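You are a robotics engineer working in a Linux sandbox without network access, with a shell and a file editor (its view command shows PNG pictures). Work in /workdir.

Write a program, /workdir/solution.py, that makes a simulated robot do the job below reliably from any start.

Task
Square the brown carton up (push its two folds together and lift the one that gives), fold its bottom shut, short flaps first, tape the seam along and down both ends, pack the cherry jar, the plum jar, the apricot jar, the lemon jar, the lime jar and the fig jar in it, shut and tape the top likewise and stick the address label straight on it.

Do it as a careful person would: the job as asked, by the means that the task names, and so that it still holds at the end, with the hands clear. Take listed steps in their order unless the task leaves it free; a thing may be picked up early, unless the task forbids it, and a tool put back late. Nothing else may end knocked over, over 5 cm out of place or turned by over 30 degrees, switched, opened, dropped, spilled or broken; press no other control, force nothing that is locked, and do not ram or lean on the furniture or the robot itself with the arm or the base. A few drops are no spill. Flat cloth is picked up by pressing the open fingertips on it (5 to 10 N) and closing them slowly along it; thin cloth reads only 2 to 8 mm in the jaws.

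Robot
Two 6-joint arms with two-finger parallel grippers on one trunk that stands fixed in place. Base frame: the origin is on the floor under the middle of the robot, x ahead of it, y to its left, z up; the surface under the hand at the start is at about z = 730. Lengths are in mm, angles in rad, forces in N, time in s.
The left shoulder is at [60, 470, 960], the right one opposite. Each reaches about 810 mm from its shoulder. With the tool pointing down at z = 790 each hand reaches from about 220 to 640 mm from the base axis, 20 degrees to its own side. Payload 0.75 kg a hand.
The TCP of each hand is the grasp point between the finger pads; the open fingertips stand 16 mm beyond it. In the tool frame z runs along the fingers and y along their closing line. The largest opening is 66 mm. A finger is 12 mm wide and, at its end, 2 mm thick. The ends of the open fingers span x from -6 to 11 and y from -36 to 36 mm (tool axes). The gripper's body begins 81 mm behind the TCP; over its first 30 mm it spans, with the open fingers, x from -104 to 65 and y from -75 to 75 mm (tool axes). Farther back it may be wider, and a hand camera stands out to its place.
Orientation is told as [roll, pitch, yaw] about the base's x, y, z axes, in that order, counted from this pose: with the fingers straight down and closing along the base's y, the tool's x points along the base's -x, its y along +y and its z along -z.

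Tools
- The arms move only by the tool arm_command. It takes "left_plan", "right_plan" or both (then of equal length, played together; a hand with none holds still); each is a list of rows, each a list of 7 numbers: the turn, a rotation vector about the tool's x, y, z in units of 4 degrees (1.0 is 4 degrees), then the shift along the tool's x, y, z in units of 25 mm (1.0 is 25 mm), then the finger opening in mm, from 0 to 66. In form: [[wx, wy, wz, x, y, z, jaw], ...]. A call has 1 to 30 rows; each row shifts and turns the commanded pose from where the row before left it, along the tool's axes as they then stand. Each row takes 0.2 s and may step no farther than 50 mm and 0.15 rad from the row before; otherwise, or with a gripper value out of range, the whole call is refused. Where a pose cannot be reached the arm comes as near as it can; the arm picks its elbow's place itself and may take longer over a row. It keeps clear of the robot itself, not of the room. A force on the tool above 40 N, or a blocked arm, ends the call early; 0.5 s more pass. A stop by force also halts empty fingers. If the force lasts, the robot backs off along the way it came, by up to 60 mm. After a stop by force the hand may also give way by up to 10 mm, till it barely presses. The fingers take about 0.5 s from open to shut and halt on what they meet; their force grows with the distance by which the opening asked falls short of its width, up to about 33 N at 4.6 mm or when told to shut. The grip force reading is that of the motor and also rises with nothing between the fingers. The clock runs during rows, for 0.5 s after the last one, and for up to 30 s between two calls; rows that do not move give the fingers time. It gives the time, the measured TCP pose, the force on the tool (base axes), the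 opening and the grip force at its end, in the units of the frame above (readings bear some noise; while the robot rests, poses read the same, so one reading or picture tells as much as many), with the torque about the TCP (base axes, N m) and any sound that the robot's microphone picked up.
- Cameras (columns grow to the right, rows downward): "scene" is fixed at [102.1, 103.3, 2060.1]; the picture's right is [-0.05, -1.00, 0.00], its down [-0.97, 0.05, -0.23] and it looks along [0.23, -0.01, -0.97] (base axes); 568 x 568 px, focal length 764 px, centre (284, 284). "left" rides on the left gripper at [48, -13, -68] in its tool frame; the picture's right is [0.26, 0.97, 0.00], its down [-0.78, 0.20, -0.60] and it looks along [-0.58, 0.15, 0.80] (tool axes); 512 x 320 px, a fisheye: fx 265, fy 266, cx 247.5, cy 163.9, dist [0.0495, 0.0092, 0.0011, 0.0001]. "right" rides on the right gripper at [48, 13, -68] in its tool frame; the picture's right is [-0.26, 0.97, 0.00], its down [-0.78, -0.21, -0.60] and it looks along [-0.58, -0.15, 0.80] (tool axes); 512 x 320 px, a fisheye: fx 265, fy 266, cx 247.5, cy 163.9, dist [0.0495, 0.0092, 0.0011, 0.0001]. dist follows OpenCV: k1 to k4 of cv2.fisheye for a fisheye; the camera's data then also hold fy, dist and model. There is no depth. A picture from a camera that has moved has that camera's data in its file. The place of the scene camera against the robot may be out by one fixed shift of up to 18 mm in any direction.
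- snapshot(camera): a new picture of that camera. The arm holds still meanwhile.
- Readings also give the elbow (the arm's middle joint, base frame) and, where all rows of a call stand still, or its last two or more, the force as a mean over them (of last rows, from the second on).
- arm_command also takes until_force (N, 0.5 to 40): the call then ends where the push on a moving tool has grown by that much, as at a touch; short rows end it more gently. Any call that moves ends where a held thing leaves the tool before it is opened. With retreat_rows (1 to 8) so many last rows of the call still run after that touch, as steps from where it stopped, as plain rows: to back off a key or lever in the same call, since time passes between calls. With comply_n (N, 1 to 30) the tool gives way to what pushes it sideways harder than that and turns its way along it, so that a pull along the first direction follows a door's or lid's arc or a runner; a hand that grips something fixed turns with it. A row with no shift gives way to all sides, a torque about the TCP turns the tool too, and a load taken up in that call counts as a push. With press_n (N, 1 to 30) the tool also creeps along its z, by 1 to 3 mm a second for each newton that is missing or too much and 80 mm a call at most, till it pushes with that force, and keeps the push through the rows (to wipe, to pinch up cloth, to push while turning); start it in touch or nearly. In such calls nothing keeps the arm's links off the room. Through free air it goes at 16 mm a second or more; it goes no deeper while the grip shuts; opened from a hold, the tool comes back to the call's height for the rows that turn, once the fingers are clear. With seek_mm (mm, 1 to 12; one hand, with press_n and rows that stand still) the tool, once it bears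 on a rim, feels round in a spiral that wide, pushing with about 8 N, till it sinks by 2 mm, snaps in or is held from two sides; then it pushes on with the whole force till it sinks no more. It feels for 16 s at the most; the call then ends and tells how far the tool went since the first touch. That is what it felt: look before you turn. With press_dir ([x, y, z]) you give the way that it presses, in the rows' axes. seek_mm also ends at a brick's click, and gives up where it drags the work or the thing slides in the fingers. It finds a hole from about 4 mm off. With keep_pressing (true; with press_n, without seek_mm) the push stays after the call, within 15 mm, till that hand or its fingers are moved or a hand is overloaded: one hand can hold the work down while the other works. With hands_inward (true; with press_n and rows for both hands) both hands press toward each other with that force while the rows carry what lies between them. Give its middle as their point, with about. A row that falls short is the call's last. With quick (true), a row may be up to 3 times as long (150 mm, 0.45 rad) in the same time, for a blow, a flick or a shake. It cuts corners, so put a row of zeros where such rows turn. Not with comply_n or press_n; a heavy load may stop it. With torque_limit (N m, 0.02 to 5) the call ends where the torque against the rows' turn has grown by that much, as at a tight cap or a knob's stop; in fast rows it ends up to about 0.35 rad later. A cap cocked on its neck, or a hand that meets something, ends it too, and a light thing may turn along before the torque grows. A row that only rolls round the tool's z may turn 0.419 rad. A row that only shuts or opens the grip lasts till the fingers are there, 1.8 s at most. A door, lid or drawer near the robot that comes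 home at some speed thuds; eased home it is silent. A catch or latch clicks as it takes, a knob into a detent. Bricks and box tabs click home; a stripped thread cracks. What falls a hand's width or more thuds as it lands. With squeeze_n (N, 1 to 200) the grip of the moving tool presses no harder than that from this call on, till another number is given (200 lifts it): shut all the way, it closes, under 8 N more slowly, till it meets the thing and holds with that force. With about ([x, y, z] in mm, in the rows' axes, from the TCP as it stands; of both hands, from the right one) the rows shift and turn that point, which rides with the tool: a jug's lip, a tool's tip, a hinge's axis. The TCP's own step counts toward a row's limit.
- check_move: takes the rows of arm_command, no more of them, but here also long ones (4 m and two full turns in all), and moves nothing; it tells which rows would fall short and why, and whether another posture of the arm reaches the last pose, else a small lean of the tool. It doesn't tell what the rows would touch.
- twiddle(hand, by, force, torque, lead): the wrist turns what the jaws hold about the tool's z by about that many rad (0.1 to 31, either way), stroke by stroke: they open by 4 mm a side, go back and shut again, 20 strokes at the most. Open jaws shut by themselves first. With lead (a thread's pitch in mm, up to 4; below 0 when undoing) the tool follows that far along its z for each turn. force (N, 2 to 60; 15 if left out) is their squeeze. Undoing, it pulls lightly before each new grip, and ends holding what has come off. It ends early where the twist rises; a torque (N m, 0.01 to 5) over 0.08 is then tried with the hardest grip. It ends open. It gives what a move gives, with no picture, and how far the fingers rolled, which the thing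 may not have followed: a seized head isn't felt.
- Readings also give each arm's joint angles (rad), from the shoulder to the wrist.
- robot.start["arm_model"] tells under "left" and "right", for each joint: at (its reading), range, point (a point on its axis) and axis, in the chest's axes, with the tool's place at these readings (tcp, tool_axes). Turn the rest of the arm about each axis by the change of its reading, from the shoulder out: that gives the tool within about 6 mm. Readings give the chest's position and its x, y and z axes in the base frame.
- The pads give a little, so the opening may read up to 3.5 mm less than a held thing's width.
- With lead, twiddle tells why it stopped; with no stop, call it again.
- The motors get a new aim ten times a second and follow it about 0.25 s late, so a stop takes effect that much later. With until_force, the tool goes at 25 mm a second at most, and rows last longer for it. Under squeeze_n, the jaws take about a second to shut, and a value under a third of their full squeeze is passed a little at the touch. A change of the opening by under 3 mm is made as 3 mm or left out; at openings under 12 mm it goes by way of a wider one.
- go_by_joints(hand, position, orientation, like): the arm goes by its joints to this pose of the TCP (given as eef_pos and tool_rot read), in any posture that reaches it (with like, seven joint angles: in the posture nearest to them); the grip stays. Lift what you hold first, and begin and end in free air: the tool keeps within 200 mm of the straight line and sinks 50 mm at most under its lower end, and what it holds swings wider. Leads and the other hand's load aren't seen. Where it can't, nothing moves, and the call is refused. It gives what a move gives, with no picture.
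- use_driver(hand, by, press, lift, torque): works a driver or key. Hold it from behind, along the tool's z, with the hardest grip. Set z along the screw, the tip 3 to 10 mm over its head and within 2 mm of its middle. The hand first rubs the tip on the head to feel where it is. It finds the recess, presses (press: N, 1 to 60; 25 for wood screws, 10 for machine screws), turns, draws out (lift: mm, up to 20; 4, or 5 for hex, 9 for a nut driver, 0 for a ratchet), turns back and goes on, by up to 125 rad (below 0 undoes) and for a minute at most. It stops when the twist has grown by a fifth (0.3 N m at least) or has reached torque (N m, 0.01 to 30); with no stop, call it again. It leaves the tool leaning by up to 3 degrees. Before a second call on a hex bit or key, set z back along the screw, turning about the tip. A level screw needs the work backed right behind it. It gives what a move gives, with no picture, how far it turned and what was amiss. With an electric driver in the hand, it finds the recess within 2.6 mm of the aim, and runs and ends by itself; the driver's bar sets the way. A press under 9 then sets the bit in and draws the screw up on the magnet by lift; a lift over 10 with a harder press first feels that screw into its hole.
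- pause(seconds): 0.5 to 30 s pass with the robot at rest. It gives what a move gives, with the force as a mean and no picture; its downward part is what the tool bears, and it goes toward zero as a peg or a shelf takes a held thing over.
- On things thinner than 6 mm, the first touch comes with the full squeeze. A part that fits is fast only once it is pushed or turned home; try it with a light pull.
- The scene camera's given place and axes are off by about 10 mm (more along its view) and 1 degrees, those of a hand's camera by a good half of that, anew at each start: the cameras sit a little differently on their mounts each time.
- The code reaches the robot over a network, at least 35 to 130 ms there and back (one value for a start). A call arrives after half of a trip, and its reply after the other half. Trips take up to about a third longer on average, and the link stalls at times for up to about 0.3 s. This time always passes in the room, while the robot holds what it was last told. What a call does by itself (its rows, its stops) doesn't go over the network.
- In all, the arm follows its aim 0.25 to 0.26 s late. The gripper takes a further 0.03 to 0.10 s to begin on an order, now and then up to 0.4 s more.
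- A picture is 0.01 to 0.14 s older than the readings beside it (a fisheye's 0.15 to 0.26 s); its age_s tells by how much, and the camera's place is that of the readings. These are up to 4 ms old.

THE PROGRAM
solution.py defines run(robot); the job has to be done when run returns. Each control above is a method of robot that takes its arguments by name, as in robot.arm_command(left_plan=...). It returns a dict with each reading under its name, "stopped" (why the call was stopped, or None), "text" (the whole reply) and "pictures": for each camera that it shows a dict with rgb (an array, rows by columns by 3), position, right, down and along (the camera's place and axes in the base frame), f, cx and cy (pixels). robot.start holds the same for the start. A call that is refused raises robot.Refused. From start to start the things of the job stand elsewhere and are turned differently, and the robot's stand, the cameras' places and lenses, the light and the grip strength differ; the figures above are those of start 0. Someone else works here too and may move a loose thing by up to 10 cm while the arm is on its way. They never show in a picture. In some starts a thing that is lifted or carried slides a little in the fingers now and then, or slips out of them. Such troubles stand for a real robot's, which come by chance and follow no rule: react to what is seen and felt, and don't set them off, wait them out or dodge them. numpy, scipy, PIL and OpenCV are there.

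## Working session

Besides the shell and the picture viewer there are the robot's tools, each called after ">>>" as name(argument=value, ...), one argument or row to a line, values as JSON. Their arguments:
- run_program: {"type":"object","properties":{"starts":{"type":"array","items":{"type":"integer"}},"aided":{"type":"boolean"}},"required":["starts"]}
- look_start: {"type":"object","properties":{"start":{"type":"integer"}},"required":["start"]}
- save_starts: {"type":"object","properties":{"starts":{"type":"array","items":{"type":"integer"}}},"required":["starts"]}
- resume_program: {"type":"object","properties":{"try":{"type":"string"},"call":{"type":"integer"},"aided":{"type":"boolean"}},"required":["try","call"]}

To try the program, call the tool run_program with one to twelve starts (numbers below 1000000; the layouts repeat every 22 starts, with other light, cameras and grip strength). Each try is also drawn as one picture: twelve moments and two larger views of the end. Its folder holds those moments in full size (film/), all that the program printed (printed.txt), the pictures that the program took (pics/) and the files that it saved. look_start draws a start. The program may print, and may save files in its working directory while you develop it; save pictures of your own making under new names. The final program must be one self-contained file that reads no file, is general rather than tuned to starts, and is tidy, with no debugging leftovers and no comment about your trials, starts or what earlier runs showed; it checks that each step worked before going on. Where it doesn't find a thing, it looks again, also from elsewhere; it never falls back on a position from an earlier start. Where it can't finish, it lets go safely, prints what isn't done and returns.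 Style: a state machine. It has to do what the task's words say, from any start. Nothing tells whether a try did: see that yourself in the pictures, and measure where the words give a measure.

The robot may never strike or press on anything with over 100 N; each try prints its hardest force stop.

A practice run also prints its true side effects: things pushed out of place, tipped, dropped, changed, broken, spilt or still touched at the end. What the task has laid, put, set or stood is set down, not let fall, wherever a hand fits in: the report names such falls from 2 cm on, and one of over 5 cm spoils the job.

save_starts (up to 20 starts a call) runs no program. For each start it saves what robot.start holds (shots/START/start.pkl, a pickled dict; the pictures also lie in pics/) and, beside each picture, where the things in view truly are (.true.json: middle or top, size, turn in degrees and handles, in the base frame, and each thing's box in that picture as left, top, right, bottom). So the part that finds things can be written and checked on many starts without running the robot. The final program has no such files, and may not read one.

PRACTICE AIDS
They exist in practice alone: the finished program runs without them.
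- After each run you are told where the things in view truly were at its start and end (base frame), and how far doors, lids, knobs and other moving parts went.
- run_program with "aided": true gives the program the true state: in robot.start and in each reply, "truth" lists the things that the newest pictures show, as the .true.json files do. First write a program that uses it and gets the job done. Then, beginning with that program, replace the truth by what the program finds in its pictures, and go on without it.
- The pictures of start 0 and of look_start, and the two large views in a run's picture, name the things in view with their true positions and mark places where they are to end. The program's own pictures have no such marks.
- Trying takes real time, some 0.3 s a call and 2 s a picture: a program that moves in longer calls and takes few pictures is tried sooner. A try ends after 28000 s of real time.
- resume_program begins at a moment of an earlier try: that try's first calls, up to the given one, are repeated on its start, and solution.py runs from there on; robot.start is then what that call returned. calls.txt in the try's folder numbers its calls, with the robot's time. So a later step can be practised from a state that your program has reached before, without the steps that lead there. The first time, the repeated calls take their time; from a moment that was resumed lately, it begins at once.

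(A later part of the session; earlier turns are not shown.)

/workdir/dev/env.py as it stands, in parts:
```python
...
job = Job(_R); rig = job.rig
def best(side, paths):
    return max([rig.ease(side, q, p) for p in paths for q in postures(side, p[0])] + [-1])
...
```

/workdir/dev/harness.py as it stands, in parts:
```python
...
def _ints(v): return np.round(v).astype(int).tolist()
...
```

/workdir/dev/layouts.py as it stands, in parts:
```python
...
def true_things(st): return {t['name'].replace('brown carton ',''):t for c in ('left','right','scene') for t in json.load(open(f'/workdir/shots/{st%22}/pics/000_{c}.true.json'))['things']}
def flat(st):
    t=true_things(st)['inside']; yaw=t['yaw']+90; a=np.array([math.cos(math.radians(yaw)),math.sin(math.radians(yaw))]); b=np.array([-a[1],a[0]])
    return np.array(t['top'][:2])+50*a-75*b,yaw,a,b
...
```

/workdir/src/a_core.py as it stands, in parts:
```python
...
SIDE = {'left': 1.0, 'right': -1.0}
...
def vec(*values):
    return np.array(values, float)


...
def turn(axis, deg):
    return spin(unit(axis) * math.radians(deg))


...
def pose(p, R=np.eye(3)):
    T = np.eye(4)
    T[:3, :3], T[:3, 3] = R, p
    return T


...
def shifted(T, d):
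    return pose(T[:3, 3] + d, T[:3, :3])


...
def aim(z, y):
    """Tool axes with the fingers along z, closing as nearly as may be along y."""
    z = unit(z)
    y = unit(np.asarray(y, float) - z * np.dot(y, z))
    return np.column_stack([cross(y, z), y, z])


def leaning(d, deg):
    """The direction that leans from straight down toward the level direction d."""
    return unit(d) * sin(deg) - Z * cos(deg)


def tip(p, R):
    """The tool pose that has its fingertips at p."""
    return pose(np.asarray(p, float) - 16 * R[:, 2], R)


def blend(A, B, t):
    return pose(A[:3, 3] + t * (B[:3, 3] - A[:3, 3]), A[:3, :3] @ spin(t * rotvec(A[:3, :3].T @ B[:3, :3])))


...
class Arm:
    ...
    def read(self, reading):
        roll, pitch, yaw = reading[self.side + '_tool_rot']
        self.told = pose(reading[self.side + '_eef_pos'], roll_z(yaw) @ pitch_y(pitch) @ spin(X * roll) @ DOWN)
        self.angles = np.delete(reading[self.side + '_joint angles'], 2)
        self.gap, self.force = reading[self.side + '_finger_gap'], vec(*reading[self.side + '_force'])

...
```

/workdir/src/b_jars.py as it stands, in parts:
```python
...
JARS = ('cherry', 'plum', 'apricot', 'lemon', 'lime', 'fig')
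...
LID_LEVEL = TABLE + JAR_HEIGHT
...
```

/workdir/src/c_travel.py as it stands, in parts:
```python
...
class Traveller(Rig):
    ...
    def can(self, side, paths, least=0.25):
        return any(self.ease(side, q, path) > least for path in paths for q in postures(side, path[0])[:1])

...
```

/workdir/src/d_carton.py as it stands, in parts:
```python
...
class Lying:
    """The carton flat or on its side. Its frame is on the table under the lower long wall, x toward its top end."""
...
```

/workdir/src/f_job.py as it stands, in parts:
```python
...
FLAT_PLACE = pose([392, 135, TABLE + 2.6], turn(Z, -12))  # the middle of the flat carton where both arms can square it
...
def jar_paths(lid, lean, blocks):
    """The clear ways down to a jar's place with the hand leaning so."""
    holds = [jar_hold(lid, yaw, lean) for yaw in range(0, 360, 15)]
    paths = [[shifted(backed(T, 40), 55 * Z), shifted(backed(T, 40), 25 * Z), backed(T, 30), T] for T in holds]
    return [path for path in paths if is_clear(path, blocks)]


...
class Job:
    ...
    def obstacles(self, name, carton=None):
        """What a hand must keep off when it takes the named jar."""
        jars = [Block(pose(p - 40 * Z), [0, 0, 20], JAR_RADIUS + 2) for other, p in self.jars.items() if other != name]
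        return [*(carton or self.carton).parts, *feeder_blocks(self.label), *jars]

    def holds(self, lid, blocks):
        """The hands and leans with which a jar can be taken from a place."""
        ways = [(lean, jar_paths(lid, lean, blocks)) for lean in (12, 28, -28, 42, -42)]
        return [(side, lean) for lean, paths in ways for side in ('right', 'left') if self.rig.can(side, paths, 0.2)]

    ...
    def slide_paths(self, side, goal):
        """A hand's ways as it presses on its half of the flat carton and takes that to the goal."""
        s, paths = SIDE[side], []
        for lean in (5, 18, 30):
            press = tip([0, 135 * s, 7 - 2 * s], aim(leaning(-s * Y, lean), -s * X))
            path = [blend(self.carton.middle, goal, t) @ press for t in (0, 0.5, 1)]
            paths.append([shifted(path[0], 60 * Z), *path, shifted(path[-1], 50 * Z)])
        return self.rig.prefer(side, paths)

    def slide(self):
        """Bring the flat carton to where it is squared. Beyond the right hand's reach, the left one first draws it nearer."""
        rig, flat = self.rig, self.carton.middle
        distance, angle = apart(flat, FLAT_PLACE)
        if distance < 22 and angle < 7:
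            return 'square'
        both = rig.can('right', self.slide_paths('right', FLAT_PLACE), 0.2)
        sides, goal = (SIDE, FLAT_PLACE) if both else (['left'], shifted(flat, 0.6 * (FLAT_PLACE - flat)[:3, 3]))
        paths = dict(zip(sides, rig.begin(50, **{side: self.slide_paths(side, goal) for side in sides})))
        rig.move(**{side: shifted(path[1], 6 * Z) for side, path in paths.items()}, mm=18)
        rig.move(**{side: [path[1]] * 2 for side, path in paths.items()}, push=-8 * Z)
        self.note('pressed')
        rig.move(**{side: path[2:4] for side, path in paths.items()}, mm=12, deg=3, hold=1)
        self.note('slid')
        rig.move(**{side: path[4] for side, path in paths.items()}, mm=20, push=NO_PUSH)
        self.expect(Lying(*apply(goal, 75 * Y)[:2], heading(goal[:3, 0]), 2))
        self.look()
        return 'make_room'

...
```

```bash
cd /workdir; cat dev/harness.py dev/mk.py dev/dry.py dev/dry_stubs.py dev/x9.py dev/env.py dev/layouts.py
```

```text
# ---- dev only
import pickle, sys, types, base64, traceback
np.set_printoptions(precision=2, suppress=True, linewidth=170)
DRY = False
import builtins
def _log(*a):
    if DRY: return builtins.print(*a)
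    with open('log.txt', 'a') as f: builtins.print(*a, file=f)
_M = types.ModuleType('sol'); sys.modules['sol'] = _M; _mod = Rig.__module__
for _n, _c in list(globals().items()):
    if isinstance(_c, type) and _c.__module__ == _mod and _n[0] != '_' and _n not in dir(__import__('builtins')): _c.__module__ = 'sol'; setattr(_M, _n, _c)
_call = Rig.call
def _logged(self, name, **a):
    self.n = getattr(self, 'n', 0) + 1
    r = _call(self, name, **a)
    if 'truth' in r: self.truth = {t['name'].replace('brown carton ', ''): t for t in r['truth']}
    if 'time' in r: self.time = r['time']
    if 'left_force' in r: self.F = {s: r[s + '_force'] for s in SIDE}
    odd = [l[:150] for l in r['text'].split('\n') if l and not l.startswith(('left_', 'right_', 'chest', 'time', 'left joints allow', 'right joints allow', 'hardest press', 'stops so far'))]
    if odd and name not in ('snapshot', 'go_by_joints'): _log('  note:', odd)
    if name == 'arm_command' and not DRY:
        for s in SIDE:
            if s + '_plan' in a:
                m = self[s]; q = nearest_posture(s, m.sent, m.angles)
                if q is not None: _log(f"     #{self.n} {s[0]} n{len(a[s + '_plan'])} lag{_ints((m.sent - m.told)[:3, 3])} {apart(m.sent, m.told)[1]:.0f}d dq{np.round(np.degrees(q - m.angles), 1).tolist()} F{_ints(r[s + '_force'])} g{m.gap:.1f}".replace(', ', ','))
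    return r
Rig.call = _logged
_pic = Rig.picture
def _picture(self, camera):
    p = _pic(self, camera)
    if not DRY:
        pickle.dump(dict(pic=p.__dict__.copy(), truth=getattr(self, 'truth', None), q={s: self[s].q for s in SIDE}, state=getattr(self, 'state', None), fix=getattr(self, 'fix', None),
                         expect=getattr(self, 'expected', None)), open(f'p_{self.n:03d}_{camera}.pkl', 'wb'))
    return p
Rig.picture = _picture
def _ints(v): return np.round(v).astype(int).tolist()
def true_tube(g):
    t = g.truth; th = getattr(g, 'th', 90.0)
    for k in ('left wall', 'right wall'):
        if k in t: th = t[k]['now']
    if 'back wall' in t: th = 180 - t['back wall']['now']
    g.th = th; d = vec(-cos(th), sin(th), 0) * 75; u = 105 * X
    P = {'back wall': d, 'left wall': u, 'right wall': -u}
    for e, s in (('bottom', -1), ('top', 1)):
        P[f'front {e} flap'] = -d + Z * 56 * s; P[f'back {e} flap'] = d + Z * 56 * s
        P[f'left {e} flap'] = u + Z * 52 * s; P[f'right {e} flap'] = -u + Z * 52 * s
    A = [p for k, p in P.items() if k in t]; B = [t[k]['pivot'] if 'flap' in k else t[k]['centre'] for k in P if k in t]
    if 'inside' in t: A.append(-d + vec(0, 75, -50)); B.append(t['inside']['top'])
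    if len(A) < 3: return None
    A = np.array(A); B = np.array(B, float); U, _, V = np.linalg.svd((B - B.mean(0)).T @ (A - A.mean(0)))
    R = U @ np.diag([1, 1, np.linalg.det(U @ V)]) @ V
    return g.fix @ pose(B.mean(0) - R @ A.mean(0), R), th, P
def true_carton(g, guess):
    r = true_tube(g)
    if r is None: return guess
    C, th, P = r
    if abs(C[2, 2]) < 0.7:
        p = apply(C, P['front top flap'] * (1, 1, 0)); L = Lying(p[0], p[1], heading(C[:3, 2]), th); L.tilt = C[2, :3]
        return L
    end = 'top' if C[2, 2] > 0 else 'bottom'; ref = guess.yaw if isinstance(guess, Standing) else 40
    yaw = ref + wrap(heading(C[:3, 0]) - ref, 180); flaps = list(guess.flaps) if isinstance(guess, Standing) else [0] * 4
    for k, p in P.items():
        if end in k and k in g.truth: flaps[round((heading(C[:3, :3] @ (p * (1, 1, 0))) - yaw) / 90) % 4] = g.truth[k]['now']
    S = Standing(*C[:2, 3], yaw, wrap(heading(C[:3, :3] @ P['back wall']) - yaw - 90, 180), *flaps, rim=guess.rim if isinstance(guess, Standing) else C[2, 3] + 56); S.tilt = vec(*C[2, :2], C[2, 3] + 56)
    return S
def _show(c): return f"{type(c).__name__[0]}{_ints(c.values)}" + (f" t{np.round(c.tilt, 2).tolist()}" if hasattr(c, 'tilt') else '')
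def _note(self, tag):
    g = self.rig; t = f"  [{getattr(g, 'time', 0):.0f}] {tag}"
    for s in SIDE:
        m = g[s]; A = m.at
        if np.abs(m.goal - PARK).max() > 0.06: t += f" {s[0].upper()} e{_ints(A[:3,3]-m.aimed[:3,3])} {apart(A,m.aimed)[1]:.0f}d F{_ints(g.F[s])} g{m.gap:.0f}"
    if not DRY and hasattr(g, 'fix') and self.carton is not None: t += ' ' + _show(true_carton(g, self.carton))
    if not DRY and len(g.loads['left']) and 'red tape gun' in g.truth and hasattr(self, 'gun_grip'):
        B = inv(true_carton(g, self.carton).T) @ true_gun(g, g['left'].at[:3, :3] @ self.gun_grip[:3, :3]); t += f" roller{_ints(B[:3, 3])} h{math.degrees(math.atan2(-B[2, 0], -B[0, 0])):.0f} ax{_ints(57 * B[[0, 2], 2])}"
    if not DRY: _log(t.replace(', ', ','))
Job.note = _note
_expect = Job.expect
def _expect2(self, c): _expect(self, c); self.rig.expected = (type(c).__name__, c.values, getattr(c, 'rim', None))
Job.expect = _expect2
def _true_look(self, park=True):
    g = self.rig
    if park: g.park()
    if DRY: return self.expect(self.carton or Lying(*DRY_FLAT))
    self.scene = g.picture('scene')
    if not hasattr(g, 'fix'):
        d = np.array([self.jars[k] - g.truth[k + ' jar']['centre'] for k in self.jars if k + ' jar' in g.truth]); g.fix = pose([*np.median(d, 0)[:2], 0]); _log('  fix', g.fix[:2, 3], 'spread', d[:, :2].std(0))
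    keep = g.truth
    if true_tube(g) is None:
        for c in ('right', 'left'):
            g.call('snapshot', camera=c)
            if true_tube(g) is not None: break
    self.expect(true_carton(g, self.carton)); _log(f"  [{g.time:.0f}] look {_show(self.carton)}".replace(', ', ','))
if not hasattr(Job, 'look') or TRUE_LOOK: Job.look = _true_look
def _dump(job, state):
    g = job.rig; keep = g.robot, g.reading; g.robot = g.reading = None
    sc = job.__dict__.pop('scene', None); job.scene = sc if state in ('make_room', 'pack') else None; pickle.dump((job, state), open(f'ck_{g.n:03d}_{state}.pkl', 'wb')); g.robot, g.reading = keep; job.scene = sc
def run(robot):
    if RESUME:
        job, state = pickle.loads(base64.b64decode(RESUME)); job.rig.robot = robot; job.rig.reading = robot.start
        for a in job.rig.arms.values(): a.read(robot.start); a.__dict__.setdefault('bearing', np.zeros(3))
        state = FIRST or state; job.__dict__.setdefault('packed', {})
        if job.scene is None and state in ('draw_near', 'pack', 'make_room', 'fetch_label'): job.look()
        if not hasattr(job, 'label'): job.look(); job.find_label(); print('  label', job.label[:3, 3], heading(job.label[:3, 0]))
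    else: job, state = Job(robot), 'survey'
    last = None; count = 0
    while state not in ('end', STOP):
        job.rig.state = state; _log(f"{state} @{getattr(job.rig, 'n', 0)}"); count = count + 1 if state == last else 0; last = state
        if count > 14: break
        try: state = getattr(job, state)()
        except Trouble as e:
            print('TROUBLE', state, str(e)[:110], [f.lineno for f in traceback.extract_tb(sys.exc_info()[2])][1:]); job.note('at'); 
            if not DRY: job.rig.picture('scene')
            break
        if not DRY: _dump(job, state)
def true_gun(g, guess):
    t = g.truth.get('red tape gun')
    if not t: return None
    c = np.array(t['centre']); h = np.array(t['handles'][0]); yaw = math.radians(t['yaw'])
    def res(w):
        R = guess @ spin(w)
        return [*(R @ vec(-93.4, -18.3, 0) - (h - c)), 100 * (math.acos(np.clip(R[2, 2], -1, 1)) - math.radians(t['tilt'])), 100 * (R[1, 0] * math.cos(yaw) - R[0, 0] * math.sin(yaw)), *(w * (300 if len(g.loads['left']) else 0.5, 0.5, 0.5))]
    R = guess @ spin(least_squares(res, np.full(3, 1e-3)).x)
    return g.fix @ pose(c + R @ vec(141.5, -50.5, 0), R)
def _find_gun(self, close=False):
    g = self.rig
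    if DRY: return pose([550, 459, 755])
    if not close:
        g.begin(56, left=[[pose([450, 520, 1000], turn(Z, 150) @ DOWN)]]); g.picture('scene')
    g.picture('left'); G = true_gun(g, np.eye(3)); _log('  gun', _ints(G[:3, 3]), round(heading(G[:3, 0]))); return G
def _feel_gun(self):
    g = self.rig; A = g['left'].at
    if DRY: H = pose(0 * Z, turn(Y, -8)) @ inv(GUN_GRASP)
    else:
        g.loads['left'] = gun_load(inv(GUN_GRASP)); g.picture('left'); H = inv(A) @ true_gun(g, A[:3, :3] @ inv(GUN_GRASP)[:3, :3]); _log('  grip', _ints(H[:3, 3]), _ints(np.degrees(rotvec(H[:3, :3] @ GUN_GRASP[:3, :3]))))
    self.gun_grip = H; g.loads['left'] = gun_load(H)
if not hasattr(Job, 'find_gun') or TRUE_LOOK: Job.find_gun = _find_gun; Job.feel_gun = _feel_gun
_travel = Traveller.travel
def _tr(self, jaw=None, **goals):
    _travel(self, jaw, **goals)
    for s in goals:
        if np.abs(self[s].q - self[s].goal).max() > 0.1: _log('  OFF', s, self[s].q, self[s].goal)
Traveller.travel = _tr
"""mk.py [from=RUN:state[:k]] [first=state] [stop=state] [quiet] [see] [extra files] -> solution.py"""
import sys, glob, base64, os, py_compile
os.chdir('/workdir'); o = dict(a.split('=') for a in sys.argv[1:] if '=' in a); extra = [a for a in sys.argv[1:] if a.endswith('.py')]
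src = ''.join(open(f).read() for f in sorted(glob.glob('src/[a-y]_*.py')))
resume = None
if 'from' in o:
    run, state, *k = o['from'].split(':'); d = sorted(glob.glob(f'runs/{run}*'))[-1]
    f = sorted(glob.glob(f'{d}/ck_*_{state}.pkl'))[int(k[0]) if k else 0]; resume = base64.b64encode(open(f, 'rb').read()).decode()
    n = int(os.path.basename(f).split('_')[1]); print('resume', os.path.basename(d), n, open(d + '/calls.txt').read().split('\n')[n - 1])
src += f"\nRESUME = {resume!r}\nFIRST = {o.get('first')!r}\nSTOP = {o.get('stop')!r}\nQUIET = {'quiet' in sys.argv}\nTRUE_LOOK = {'see' not in sys.argv}\n"
src += open('dev/harness.py').read() + ''.join(open(f).read() for f in extra)
open('solution.py', 'w').write(src); py_compile.compile('solution.py', doraise=True)
"""dry run of solution.py on a kinematic stand-in"""
import sys, pickle, time
sys.path.insert(0, '/workdir/dev')
exec(compile(open('/workdir/solution.py').read(), 'solution.py', 'exec'))
from layouts import flat, true_things
DRY = True; st = int(sys.argv[1]) if len(sys.argv) > 1 else 0
c, yaw, a, b = flat(st); DRY_FLAT = (*(c + 75 * b), yaw, 2)
PLAY[:] = 0; SAG[:] = 0; STIFFNESS[:] = 1e9
class Fake:
    class Refused(Exception): pass
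    def __init__(s):
        s.start = pickle.load(open(f'/workdir/shots/{st}/start.pkl', 'rb')); s.start.pop('truth', None); s.t = 0; s.q = {k: np.delete(s.start[k + '_joint angles'], 2) for k in SIDE}; s.jaw = {k: 66 for k in SIDE}; s.worst = {}
    def reply(s):
        r = dict(s.start, text='', stopped=None, time=s.t)
        for k in SIDE:
            T = forward(k, s.q[k]); R = T[:3, :3] @ DOWN
            r.update({k + '_eef_pos': T[:3, 3], k + '_joint angles': np.insert(s.q[k], 2, 0), k + '_finger_gap': s.jaw[k], k + '_tool_rot': [math.atan2(R[2, 1], R[2, 2]), -math.asin(np.clip(R[2, 0], -1, 1)), math.atan2(R[1, 0], R[0, 0])]})
        return r
    def arm_command(s, **p):
        plans = {k: p[k + '_plan'] for k in SIDE if k + '_plan' in p}; n = len(next(iter(plans.values()))); s.t += 0.2 * n + 0.7
        for i in range(n):
            for k, rows in plans.items():
                r = rows[i]; q = nearest_posture(k, forward(k, s.q[k]) @ pose(np.array(r[3:6]) * 25, spin(np.radians(r[:3]) * 4)), s.q[k]); s.q[k] = q; s.jaw[k] = r[6]
                w = s.worst.setdefault(G.state, {}); w[k] = min(w.get(k, 9), margin(k, q)); pts, rad = arm_balls(k, q)
                w['room'] = min(w.get('room', 999), min((bl.distance(pts[2:]) - rad[2:] + (50 if j == 0 else 0)).min() for j, bl in enumerate(ROOM)))
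            (p1, r1), (p2, r2) = [arm_balls(k, s.q[k]) for k in SIDE]; w['arms'] = min(w.get('arms', 999), (np.linalg.norm(p1[:, None] - p2, axis=-1) - r1[:, None] - r2).min()); w['t'] = s.t
        return s.reply()
    def go_by_joints(s, hand, like, **k): s.q[hand] = np.delete(like, 2); s.t += 2; return s.reply()
    def pause(s, seconds): s.t += seconds; return s.reply()
    def snapshot(s, camera): return s.reply()
def calibrate(rig, pictures): return {k: vec(*true_things(st)[k + ' jar']['centre'][:2], LID_LEVEL) for k in JARS if k + ' jar' in true_things(st)}
_init = Job.__init__
def _i(self, robot):
    global G; _init(self, robot); G = self.rig
Job.__init__ = _i
exec(open('/workdir/dev/dry_stubs.py').read())
LOG = []; import faulthandler; faulthandler.dump_traceback_later(100, exit=True)
_log = lambda *a: LOG.append(str(a[0]).split()[0])
R = Fake(); t0 = time.time(); run(R)
if 'v' in sys.argv:
    for k, w in R.worst.items(): print(f'{k:12s}', ' '.join(f'{a}={b:.2f}' if a in SIDE else f'{a}={b:.0f}' for a, b in w.items()))
print(f"start {st}: {G.state} t={R.t:.0f} jar moves {getattr(R, 'moves', 0)} slides {LOG.count('slide')} cpu {time.time() - t0:.0f}", {k: (round(w['room']), round(w['arms'])) for k, w in R.worst.items() if w['room'] < -5 or w['arms'] < -10})
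def _spots(self):
    lo = {21: -125, 3: -225, 14: -225}.get(st, -275); out = []; B = feeder_blocks(self.label)
    for x in range(260, 610, 15):
        for y in range(lo, 400, 15):
            p = vec(x, y, LID_LEVEL)
            if min(b.distance(p) for b in B) > 44 and self.carton.block().distance(vec(x, y, 735)) > 44: out.append(p)
    return out
Job.free_spots = _spots
def _fl(self):
    t = true_things(st).get('address label', {'centre': [600, -100, 805], 'yaw': -90}); self.label = pose(t['centre'], turn(Z, t['yaw'] + 90)); self.rig.blocks['feeder'] = feeder_blocks(self.label)[0]
Job.find_label = _fl
Job.spot_jar = lambda self, picture, name: self.jars[name]
Rig.picture = lambda self, camera: None
Job.scene = None
_grip = Rig.grip
def _g(self, side, jaw, hold=0):
    _grip(self, side, 47 if jaw == 0 and self.state in ('make_room', 'pack', 'draw_near') else jaw, hold)
Rig.grip = _g
Rig.touch_down = lambda self, *sides, reach=0: [6] * len(sides)
_sj = Job.set_jar
def _sj2(self, side, path, jaw):
    R.moves = getattr(R, 'moves', 0) + 1; _sj(self, side, path, jaw)
Job.set_jar = _sj2


_look0 = Job.look
def _look_more(self, park=True):
    g = self.rig
    if park and g.state in ('square', 'stand', 'fold_short', 'fold_long', 'press_long', 'return_gun', 'flip', 'spread', 'fold_over', 'survey', 'lay_label') and self.carton is not None:
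        p = np.vstack(self.carton.plates()).mean(0)
        for side in SIDE: g.peek(side, p, 340)
    _look0(self, park)
Job.look = _look_more
import sys, glob, pickle
exec(''.join(open(f).read() for f in sorted(glob.glob('/workdir/src/[a-y]_*.py'))))
np.set_printoptions(precision=2, suppress=True, linewidth=170)
class _R: start = pickle.load(open('/workdir/shots/0/start.pkl', 'rb'))
job = Job(_R); rig = job.rig
def best(side, paths):
    return max([rig.ease(side, q, p) for p in paths for q in postures(side, p[0])] + [-1])
def limits(side, path):
    q = postures(side, path[0]); 
    if not q: return 'far'
    q = q[0]; out = [q]
    for T in path[1:]:
        q = nearest_posture(side, T, q)
        if q is None: return 'far'
        out.append(q)
    return np.min(out, 0), np.max(out, 0)
import types
M = types.ModuleType('sol'); sys.modules['sol'] = M; M.__dict__.update(globals())
def ck(run, state, k=0):
    global job, rig
    job, _ = pickle.load(open(sorted(glob.glob(f'/workdir/runs/{run}*/ck_*_{state}.pkl'))[k], 'rb')); rig = job.rig
    for a in rig.arms.values(): a.__dict__.setdefault('bearing', np.zeros(3))
def pic(f):
    d = pickle.load(open(f, 'rb')); p = Picture.__new__(Picture); p.__dict__.update(d['pic']); return p, d
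import json,glob,numpy as np,math
from PIL import Image,ImageDraw
def true_things(st): return {t['name'].replace('brown carton ',''):t for c in ('left','right','scene') for t in json.load(open(f'/workdir/shots/{st%22}/pics/000_{c}.true.json'))['things']}
def flat(st):
    t=true_things(st)['inside']; yaw=t['yaw']+90; a=np.array([math.cos(math.radians(yaw)),math.sin(math.radians(yaw))]); b=np.array([-a[1],a[0]])
    return np.array(t['top'][:2])+50*a-75*b,yaw,a,b
if __name__=='__main__':
    W=Image.new('RGB',(6*300,4*230),'white'); s=0.3
    for st in range(22):
        im=Image.new('RGB',(296,226),(235,235,235)); d=ImageDraw.Draw(im); P=lambda p:((680-p[1])*s,(800-p[0])*s)
        c,yaw,a,b=flat(st); T=true_things(st)
        d.polygon([P(c+i*131*a+j*180*b) for i,j in((1,1),(1,-1),(-1,-1),(-1,1))],fill=(190,140,90))
        for k,t in T.items():
            if 'jar' in k: x,y=P(t['centre']); d.ellipse([x-24*s,y-24*s,x+24*s,y+24*s],fill='red'); d.text((x-4,y-5),k[:2],fill='black')
            if 'label' in k: x,y=P(t['centre']); d.rectangle([x-60*s,y-75*s,x+60*s,y+45*s],outline='black')
            if 'gun' in k: x,y=P(t['centre']); d.ellipse([x-60*s,y-60*s,x+60*s,y+60*s],outline='blue')
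        for x in(200,400,600): d.line([P((x,680)),P((x,-300))],fill=(150,150,255))
        for y in(-200,0,200,400): d.line([P((800,y)),P((100,y))],fill=(150,150,255) if y else 'green')
        d.text((2,2),f'{st} c{c.round().astype(int).tolist()} yaw{yaw}',fill='black')
        W.paste(im,(300*(st%6),230*(st//6)))
    W.save('v/a.png')
```

```bash
cd /workdir; cat > /tmp/s1.py <<'EOF'
exec(open('/workdir/dev/env.py').read())
sys.path.insert(0,'/workdir/dev')
from layouts import flat, true_things
for st in range(22):
    c,yaw,a,b=flat(st); L=Lying(*(c+75*b),yaw,2); job.carton=L
    out=[]
    for name,close in (('-X',-X),('Y',Y),('-Y',-Y)):
        for lean in (5,18,30):
            press=tip([0,-135,9],aim(leaning(Y,lean),close))
            path=[blend(L.middle,FLAT_PLACE,t)@press for t in (0,.5,1)]
            out.append(rig.best('right',[shifted(path[0],60*Z),*path,shifted(path[-1],50*Z)]))
    l=[]
    for close in (-X,Y):
      for lean in (5,18,30):
        press=tip([0,135,5],aim(leaning(-Y,lean),close))
        path=[blend(L.middle,FLAT_PLACE,t)@press for t in (0,.5,1)]
        l.append(rig.best('left',[shifted(path[0],60*Z),*path,shifted(path[-1],50*Z)]))
    print(st,np.round(L.middle[:2,3]),yaw,np.round(out,2),np.round(l,2))
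EOF
timeout 200 python3 /tmp/s1.py
```

```text
0 [407. 180.] 0.0 [-1.    0.18  0.27 -1.    0.18  0.27 -1.    0.18  0.27] [0.35 0.35 0.35 0.35 0.35 0.35]
1 [393. 171.] -8.0 [0.14 0.3  0.35 0.14 0.3  0.35 0.14 0.3  0.35] [0.35 0.35 0.35 0.35 0.35 0.35]
2 [380. 195.] 0.0 [-0.11  0.2   0.29 -0.11  0.2   0.29 -0.11  0.2   0.29] [0.35 0.35 0.35 0.35 0.35 0.35]
3 [430. 257.] -13.0 [-1.   -1.    0.06 -1.   -1.    0.06 -1.   -1.    0.06] [0.35 0.35 0.35 0.35 0.35 0.35]
4 [421. 149.] -12.0 [0.17 0.33 0.35 0.17 0.33 0.35 0.17 0.33 0.35] [0.35 0.35 0.35 0.35 0.35 0.35]
5 [426. 176.] 10.0 [-1.   -0.05  0.1  -1.   -0.05  0.1  -1.   -0.05  0.1 ] [0.35 0.35 0.35 0.35 0.35 0.35]
6 [380. 195.] 0.0 [-0.11  0.2   0.29 -0.11  0.2   0.29 -0.11  0.2   0.29] [0.35 0.35 0.35 0.35 0.35 0.35]
7 [352. 175.] -25.0 [0.25 0.35 0.35 0.25 0.35 0.35 0.25 0.18 0.06] [0.35 0.35 0.35 0.35 0.35 0.35]
8 [373. 210.] -16.0 [0.01 0.25 0.35 0.01 0.25 0.35 0.01 0.25 0.35] [0.35 0.35 0.35 0.35 0.35 0.35]
9 [316. 171.] -2.0 [0.28 0.35 0.35 0.28 0.35 0.35 0.28 0.35 0.35] [0.35 0.35 0.35 0.35 0.35 0.35]
10 [380. 195.] 0.0 [-0.11  0.2   0.29 -0.11  0.2   0.29 -0.11  0.2   0.29] [0.35 0.35 0.35 0.35 0.35 0.35]
11 [411. 160.] -17.0 [0.18 0.34 0.35 0.18 0.34 0.35 0.18 0.34 0.35] [0.35 0.35 0.35 0.35 0.35 0.35]
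12 [380. 195.] 0.0 [-0.11  0.2   0.29 -0.11  0.2   0.29 -0.11  0.2   0.29] [0.35 0.35 0.35 0.35 0.35 0.35]
13 [300. 166.] 8.0 [0.27 0.35 0.35 0.27 0.35 0.35 0.27 0.35 0.35] [0.35 0.34 0.31 0.35 0.35 0.35]
14 [424. 261.] -38.0 [-1.   -1.    0.08 -1.   -1.    0.08 -1.   -1.    0.08] [0.35 0.35 0.33 0.35 0.35 0.33]
15 [369. 208.] -36.0 [ 0.03  0.26  0.31  0.03  0.26  0.35  0.03  0.15 -0.  ] [0.35 0.35 0.35 0.35 0.35 0.35]
16 [402. 185.] -22.0 [0.1  0.29 0.35 0.1  0.29 0.35 0.1  0.29 0.35] [0.35 0.35 0.35 0.35 0.35 0.35]
17 [361. 184.] -20.0 [0.2  0.35 0.35 0.2  0.35 0.35 0.2  0.35 0.28] [0.35 0.35 0.35 0.35 0.35 0.35]
18 [380. 195.] 0.0 [-0.11  0.2   0.29 -0.11  0.2   0.29 -0.11  0.2   0.29] [0.35 0.35 0.35 0.35 0.35 0.35]
19 [380. 195.] 0.0 [-0.11  0.2   0.29 -0.11  0.2   0.29 -0.11  0.2   0.29] [0.35 0.35 0.35 0.35 0.35 0.35]
20 [380. 195.] 0.0 [-0.11  0.2   0.29 -0.11  0.2   0.29 -0.11  0.2   0.29] [0.35 0.35 0.35 0.35 0.35 0.35]
21 [470. 334.] 16.0 [-1 -1 -1 -1 -1 -1 -1 -1 -1] [0.35 0.35 0.35 0.35 0.35 0.35]
```

```bash
cd /workdir; python3 - <<'EOF'
import re
s=open('src/f_job.py').read()
s=s.replace("aim(leaning(-s * Y, lean), -s * X))\n            path = [blend","aim(leaning(-s * Y, lean), -X))\n            path = [blend")
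s=s.replace("both = rig.can('right', self.slide_paths('right', FLAT_PLACE), 0.2)","both = rig.can('right', self.slide_paths('right', FLAT_PLACE), 0.15)")
open('src/f_job.py','w').write(s)
h=open('dev/harness.py').read()
h=h.replace("if count > 14: break","visits[state] = visits.get(state, 0) + 1\n        if visits[state] > 16: print('LOOP', state); break").replace("last = None; count = 0","last = None; count = 0; visits = {}")
open('dev/harness.py','w').write(h)
EOF
python3 dev/mk.py; (for s in 0 1 2 3 4 5 6 7 8 9 10; do timeout 150 python3 dev/dry.py $s 2>&1 | tail -3; done > /tmp/d1.txt &) ; for s in 11 12 13 14 15 16 17 18 19 20 21; do timeout 150 python3 dev/dry.py $s 2>&1 | tail -3; done > /tmp/d2.txt; sleep 20; cat /tmp/d1.txt /tmp/d2.txt
```

```text
start 0: lay_label t=1026 jar moves 10 slides 2 cpu 12 {}
TROUBLE pack out of reach: lime [1784]
start 1: pack t=688 jar moves 9 slides 2 cpu 10 {}
start 2: lay_label t=989 jar moves 8 slides 2 cpu 12 {}
start 3: lay_label t=1039 jar moves 10 slides 3 cpu 13 {}
start 4: lay_label t=1011 jar moves 9 slides 2 cpu 12 {}
start 5: lay_label t=1052 jar moves 10 slides 3 cpu 13 {}
start 6: lay_label t=1083 jar moves 12 slides 2 cpu 14 {}
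TROUBLE pack out of reach: lime [1784]
start 7: pack t=644 jar moves 6 slides 2 cpu 9 {}
TROUBLE pack out of reach: lime [1784]
start 8: pack t=672 jar moves 8 slides 2 cpu 9 {}
LOOP make_room
start 9: make_room t=322 jar moves 16 slides 0 cpu 8 {}
start 10: lay_label t=1025 jar moves 10 slides 2 cpu 14 {}
start 11: lay_label t=1015 jar moves 10 slides 2 cpu 13 {}
start 12: lay_label t=1016 jar moves 9 slides 2 cpu 13 {}
TROUBLE pack out of reach: lemon [1784]
start 13: pack t=670 jar moves 8 slides 2 cpu 9 {}
start 14: lay_label t=1055 jar moves 11 slides 3 cpu 13 {}
start 15: lay_label t=1095 jar moves 12 slides 2 cpu 13 {}
LOOP make_room
start 16: make_room t=317 jar moves 16 slides 0 cpu 8 {}
start 17: lay_label t=1034 jar moves 10 slides 2 cpu 12 {}
TROUBLE pack out of reach: cherry [1784]
start 18: pack t=679 jar moves 8 slides 2 cpu 10 {}
start 19: lay_label t=1031 jar moves 10 slides 2 cpu 13 {}
start 20: lay_label t=1050 jar moves 11 slides 2 cpu 14 {}
TROUBLE pack out of reach: cherry [1784]
start 21: pack t=841 jar moves 13 slides 5 cpu 32 {}
```

```bash
cd /workdir; cat > /tmp/xd.py <<'EOF'

_mj = Job.move_jar
def _mj2(self, name, *w):
    old = self.jars[name].copy(); r = _mj(self, name, *w)
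    print(' move', self.rig.state, name, _ints(old[:2]), '->', _ints(self.jars[name][:2]), r, 'holds', self.holds(old, self.obstacles(name)) if not r else '')
    return r
Job.move_jar = _mj2
_pk = Job.pack
def _pk2(self):
    print(' pack', {k: _ints(p[:2]) for k, p in self.jars.items()}, [s[:2] for s in self.packed.values()][-1:], 'label', _ints(self.label[:2, 3]))
    return _pk(self)
Job.pack = _pk2
EOF
python3 dev/mk.py /tmp/xd.py stop=raise_long; for s in 1 7 13 18; do timeout 150 python3 dev/dry.py $s 2>&1 | tail -22; done; timeout 150 python3 dev/dry.py 9 | head -8;  timeout 150 python3 dev/dry.py 16 | head -8
```

```text
 move make_room fig [490, -48] -> [470, -110] True holds 
 move make_room lemon [346, -39] -> [440, -185] True holds 
 move make_room lime [628, 62] -> [628, 62] False holds []
 move make_room lime [628, 62] -> [628, 62] False holds []
 move draw_near lime [628, 62] -> [628, 62] False holds []
 pack {'cherry': [369, -183], 'plum': [276, -180], 'apricot': [588, -264], 'lemon': [440, -185], 'lime': [628, 62], 'fig': [470, -110]} [] label [583, -122]
 move pack cherry [369, -183] -> [365, -230] True holds 
 pack {'cherry': [365, -230], 'plum': [276, -180], 'apricot': [588, -264], 'lemon': [440, -185], 'lime': [628, 62], 'fig': [470, -110]} [] label [583, -122]
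 pack {'plum': [276, -180], 'apricot': [588, -264], 'lemon': [440, -185], 'lime': [628, 62], 'fig': [470, -110]} [(0, 29)] label [583, -122]
 move pack plum [276, -180] -> [260, -215] True holds 
 pack {'plum': [260, -215], 'apricot': [588, -264], 'lemon': [440, -185], 'lime': [628, 62], 'fig': [470, -110]} [(0, 29)] label [583, -122]
 pack {'apricot': [588, -264], 'lemon': [440, -185], 'lime': [628, 62], 'fig': [470, -110]} [(0, -29)] label [583, -122]
 pack {'lemon': [440, -185], 'lime': [628, 62], 'fig': [470, -110]} [(64, 33)] label [583, -122]
 pack {'lime': [628, 62], 'fig': [470, -110]} [(64, -33)] label [583, -122]
 move pack lime [628, 62] -> [628, 62] False holds []
 pack {'lime': [628, 62]} [(-64, 33)] label [583, -122]
 move pack lime [628, 62] -> [628, 62] False holds []
TROUBLE pack out of reach: lime [2014, 1784]
start 1: pack t=688 jar moves 9 slides 2 cpu 10 {}
 move make_room fig [388, -88] -> [455, -125] True holds 
 move make_room lime [577, -4] -> [577, -4] False holds []
 move make_room lime [577, -4] -> [577, -4] False holds []
 move draw_near lime [577, -4] -> [577, -4] False holds []
 pack {'cherry': [342, -253], 'plum': [524, -87], 'apricot': [569, 183], 'lemon': [442, -199], 'lime': [577, -4], 'fig': [455, -125]} [] label [629, -173]
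 pack {'plum': [524, -87], 'apricot': [569, 183], 'lemon': [442, -199], 'lime': [577, -4], 'fig': [455, -125]} [(0, 29)] label [629, -173]
 pack {'apricot': [569, 183], 'lemon': [442, -199], 'lime': [577, -4], 'fig': [455, -125]} [(64, 33)] label [629, -173]
 pack {'lemon': [442, -199], 'lime': [577, -4], 'fig': [455, -125]} [(0, -29)] label [629, -173]
 pack {'lime': [577, -4], 'fig': [455, -125]} [(64, -33)] label [629, -173]
 move pack lime [577, -4] -> [577, -4] False holds []
 pack {'lime': [577, -4]} [(-64, 33)] label [629, -173]
 move pack lime [577, -4] -> [577, -4] False holds []
TROUBLE pack out of reach: lime [2014, 1784]
start 7: pack t=644 jar moves 6 slides 2 cpu 9 {}
 move make_room cherry [287, -92] -> [260, -185] True holds 
 move make_room apricot [406, -69] -> [515, -140] True holds 
 move make_room lime [488, -61] -> [515, -65] True holds 
 move make_room lemon [579, 24] -> [579, 24] False holds []
 move make_room lemon [579, 24] -> [579, 24] False holds []
 move draw_near lemon [579, 24] -> [579, 24] False holds []
 pack {'cherry': [260, -185], 'plum': [339, -185], 'apricot': [515, -140], 'lemon': [579, 24], 'lime': [515, -65], 'fig': [452, -171]} [] label [634, -125]
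 pack {'plum': [339, -185], 'apricot': [515, -140], 'lemon': [579, 24], 'lime': [515, -65], 'fig': [452, -171]} [(64, 33)] label [634, -125]
 pack {'apricot': [515, -140], 'lemon': [579, 24], 'lime': [515, -65], 'fig': [452, -171]} [(64, -33)] label [634, -125]
 pack {'lemon': [579, 24], 'lime': [515, -65], 'fig': [452, -171]} [(0, 29)] label [634, -125]
 move pack lemon [579, 24] -> [579, 24] False holds []
 pack {'lemon': [579, 24], 'fig': [452, -171]} [(-64, 33)] label [634, -125]
 move pack lemon [579, 24] -> [579, 24] False holds []
 pack {'lemon': [579, 24]} [(0, -29)] label [634, -125]
 move pack lemon [579, 24] -> [579, 24] False holds []
TROUBLE pack out of reach: lemon [2014, 1784]
start 13: pack t=670 jar moves 8 slides 2 cpu 10 {}
 move make_room cherry [584, -3] -> [584, -3] False holds []
 move draw_near cherry [584, -3] -> [584, -3] False holds []
 pack {'cherry': [584, -3], 'plum': [468, -208], 'apricot': [565, 170], 'lemon': [396, -168], 'lime': [455, -125], 'fig': [252, -159]} [] label [610, -110]
 move pack cherry [584, -3] -> [584, -3] False holds []
 pack {'cherry': [584, -3], 'apricot': [565, 170], 'lemon': [396, -168], 'lime': [455, -125], 'fig': [252, -159]} [(0, 29)] label [610, -110]
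 move pack cherry [584, -3] -> [584, -3] False holds []
 pack {'cherry': [584, -3], 'lemon': [396, -168], 'lime': [455, -125], 'fig': [252, -159]} [(0, -29)] label [610, -110]
 move pack cherry [584, -3] -> [584, -3] False holds []
 move pack lemon [396, -168] -> [410, -185] True holds 
 pack {'cherry': [584, -3], 'lemon': [410, -185], 'lime': [455, -125], 'fig': [252, -159]} [(0, -29)] label [610, -110]
 move pack cherry [584, -3] -> [584, -3] False holds []
 pack {'cherry': [584, -3], 'lime': [455, -125], 'fig': [252, -159]} [(64, 33)] label [610, -110]
 move pack cherry [584, -3] -> [584, -3] False holds []
 pack {'cherry': [584, -3], 'fig': [252, -159]} [(64, -33)] label [610, -110]
 move pack cherry [584, -3] -> [584, -3] False holds []
 move pack fig [252, -159] -> [260, -215] True holds 
 pack {'cherry': [584, -3], 'fig': [260, -215]} [(64, -33)] label [610, -110]
 move pack cherry [584, -3] -> [584, -3] False holds []
 pack {'cherry': [584, -3]} [(-64, 33)] label [610, -110]
 move pack cherry [584, -3] -> [584, -3] False holds []
TROUBLE pack out of reach: cherry [2014, 1784]
start 18: pack t=679 jar moves 8 slides 2 cpu 11 {}
 move make_room fig [326, -169] -> [320, -185] True holds 
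 move make_room apricot [467, -52] -> [515, -65] True holds 
 move make_room apricot [515, -65] -> [515, -65] True holds 
 move make_room apricot [515, -65] -> [515, -65] True holds 
 move make_room apricot [515, -65] -> [515, -65] True holds 
 move make_room apricot [515, -65] -> [515, -65] True holds 
 move make_room apricot [515, -65] -> [515, -65] True holds 
 move make_room apricot [515, -65] -> [515, -65] True holds 
 move make_room fig [366, -122] -> [335, -185] True holds 
 move make_room cherry [262, -59] -> [260, -185] True holds 
 move make_room plum [493, -30] -> [485, -110] True holds 
 move make_room plum [485, -110] -> [485, -110] True holds 
 move make_room plum [485, -110] -> [485, -110] True holds 
 move make_room plum [485, -110] -> [485, -110] True holds 
 move make_room plum [485, -110] -> [485, -110] True holds 
 move make_room plum [485, -110] -> [485, -110] True holds 
```

```bash
cd /workdir; cat > /tmp/s2.py <<'EOF'
exec(open('/workdir/dev/env.py').read())
sys.path.insert(0,'/workdir/dev')
from layouts import flat, true_things
for st,name in ((1,'lime'),(7,'lime'),(13,'lemon'),(18,'cherry')):
    c,yaw,a,b=flat(st); job.carton=Lying(*(c+75*b),yaw,2); T=true_things(st)
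    job.jars={k: vec(*T[k + ' jar']['centre'][:2], LID_LEVEL) for k in JARS}
    t=T['address label']; job.label=pose(t['centre'], turn(Z, t['yaw'] + 90))
    print(st,job.jars[name],t['centre'],t['yaw']+90)
    for lean in (12,28,-28,42,-42,52,-52):
        P=jar_paths(job.jars[name],lean,job.obstacles(name))
        print('  ',lean,len(P),[round(best(s,P),2) for s in SIDE], [round(best(s,jar_paths(job.jars[name],lean,[])),2) for s in SIDE], [round(best(s,[p[1:] for p in P]),2) for s in SIDE])
EOF
timeout 200 python3 /tmp/s2.py
```

```text
1 [628.  62. 776.] [583.0, -122.0, 805.0] 0.0
   12 24 [-1, -1] [-1, -1] [-1, -1]
   28 24 [-1.0, -1] [-1.0, -1] [-1.0, -1]
   -28 19 [np.float64(-0.07), -1] [np.float64(-0.07), -1] [np.float64(-0.07), -1]
   42 21 [np.float64(0.14), -1] [np.float64(0.14), -1] [np.float64(0.14), -1]
   -42 18 [np.float64(0.14), -1] [np.float64(0.14), -1] [np.float64(0.14), -1]
   52 20 [np.float64(0.17), -1.0] [np.float64(0.17), -1.0] [np.float64(0.17), -1.0]
   -52 17 [np.float64(0.17), -1] [np.float64(0.17), -1.0] [np.float64(0.17), -1]
7 [577.  -4. 776.] [629.0, -173.0, 805.0] 9.0
   12 24 [-1, -1] [-1, -1] [-1, -1]
   28 24 [-1.0, np.float64(-0.06)] [-1.0, np.float64(-0.06)] [-1.0, np.float64(-0.06)]
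   -28 20 [np.float64(-0.1), np.float64(-0.02)] [np.float64(-0.1), np.float64(-0.02)] [np.float64(-0.1), np.float64(-0.02)]
   42 19 [np.float64(0.13), np.float64(0.14)] [np.float64(0.13), np.float64(0.15)] [np.float64(0.13), np.float64(0.14)]
   -42 16 [np.float64(0.12), np.float64(0.14)] [np.float64(0.12), np.float64(0.14)] [np.float64(0.12), np.float64(0.14)]
   52 17 [np.float64(0.15), np.float64(0.17)] [np.float64(0.15), np.float64(0.17)] [np.float64(0.15), np.float64(0.17)]
   -52 14 [np.float64(0.15), np.float64(0.18)] [np.float64(0.15), np.float64(0.18)] [np.float64(0.15), np.float64(0.18)]
13 [579.  24. 776.] [634.0, -125.0, 805.0] -17.0
   12 24 [-1, -1] [-1, -1] [-1, -1]
   28 21 [np.float64(0.05), -1] [np.float64(0.05), -1] [np.float64(0.05), -1.0]
   -28 20 [np.float64(0.06), -1.0] [np.float64(0.06), -1.0] [np.float64(0.06), -1.0]
   42 20 [np.float64(0.2), np.float64(0.05)] [np.float64(0.2), np.float64(0.05)] [np.float64(0.2), np.float64(0.05)]
   -42 15 [np.float64(0.19), np.float64(-0.09)] [np.float64(0.19), np.float64(0.04)] [np.float64(0.19), np.float64(-0.09)]
   52 17 [np.float64(0.22), np.float64(-0.01)] [np.float64(0.22), np.float64(0.09)] [np.float64(0.22), np.float64(-0.01)]
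   -52 14 [np.float64(0.22), np.float64(-0.0)] [np.float64(0.22), np.float64(0.09)] [np.float64(0.22), np.float64(-0.0)]
18 [584.  -3. 776.] [610.0, -110.0, 805.0] 0.0
   12 12 [-1, -1] [-1, -1] [-1, -1]
   28 8 [-1.0, -1] [-1.0, -1.0] [-1.0, -1]
   -28 8 [-1.0, -1] [-1.0, np.float64(-0.11)] [-1.0, -1]
   42 8 [np.float64(0.11), -1] [np.float64(0.11), np.float64(0.13)] [np.float64(0.11), -1]
   -42 7 [np.float64(0.1), -1] [np.float64(0.1), np.float64(0.12)] [np.float64(0.1), -1]
   52 8 [np.float64(0.14), -1] [np.float64(0.14), np.float64(0.15)] [np.float64(0.14), -1]
   -52 7 [np.float64(0.14), -1] [np.float64(0.14), np.float64(0.16)] [np.float64(0.14), -1]
```

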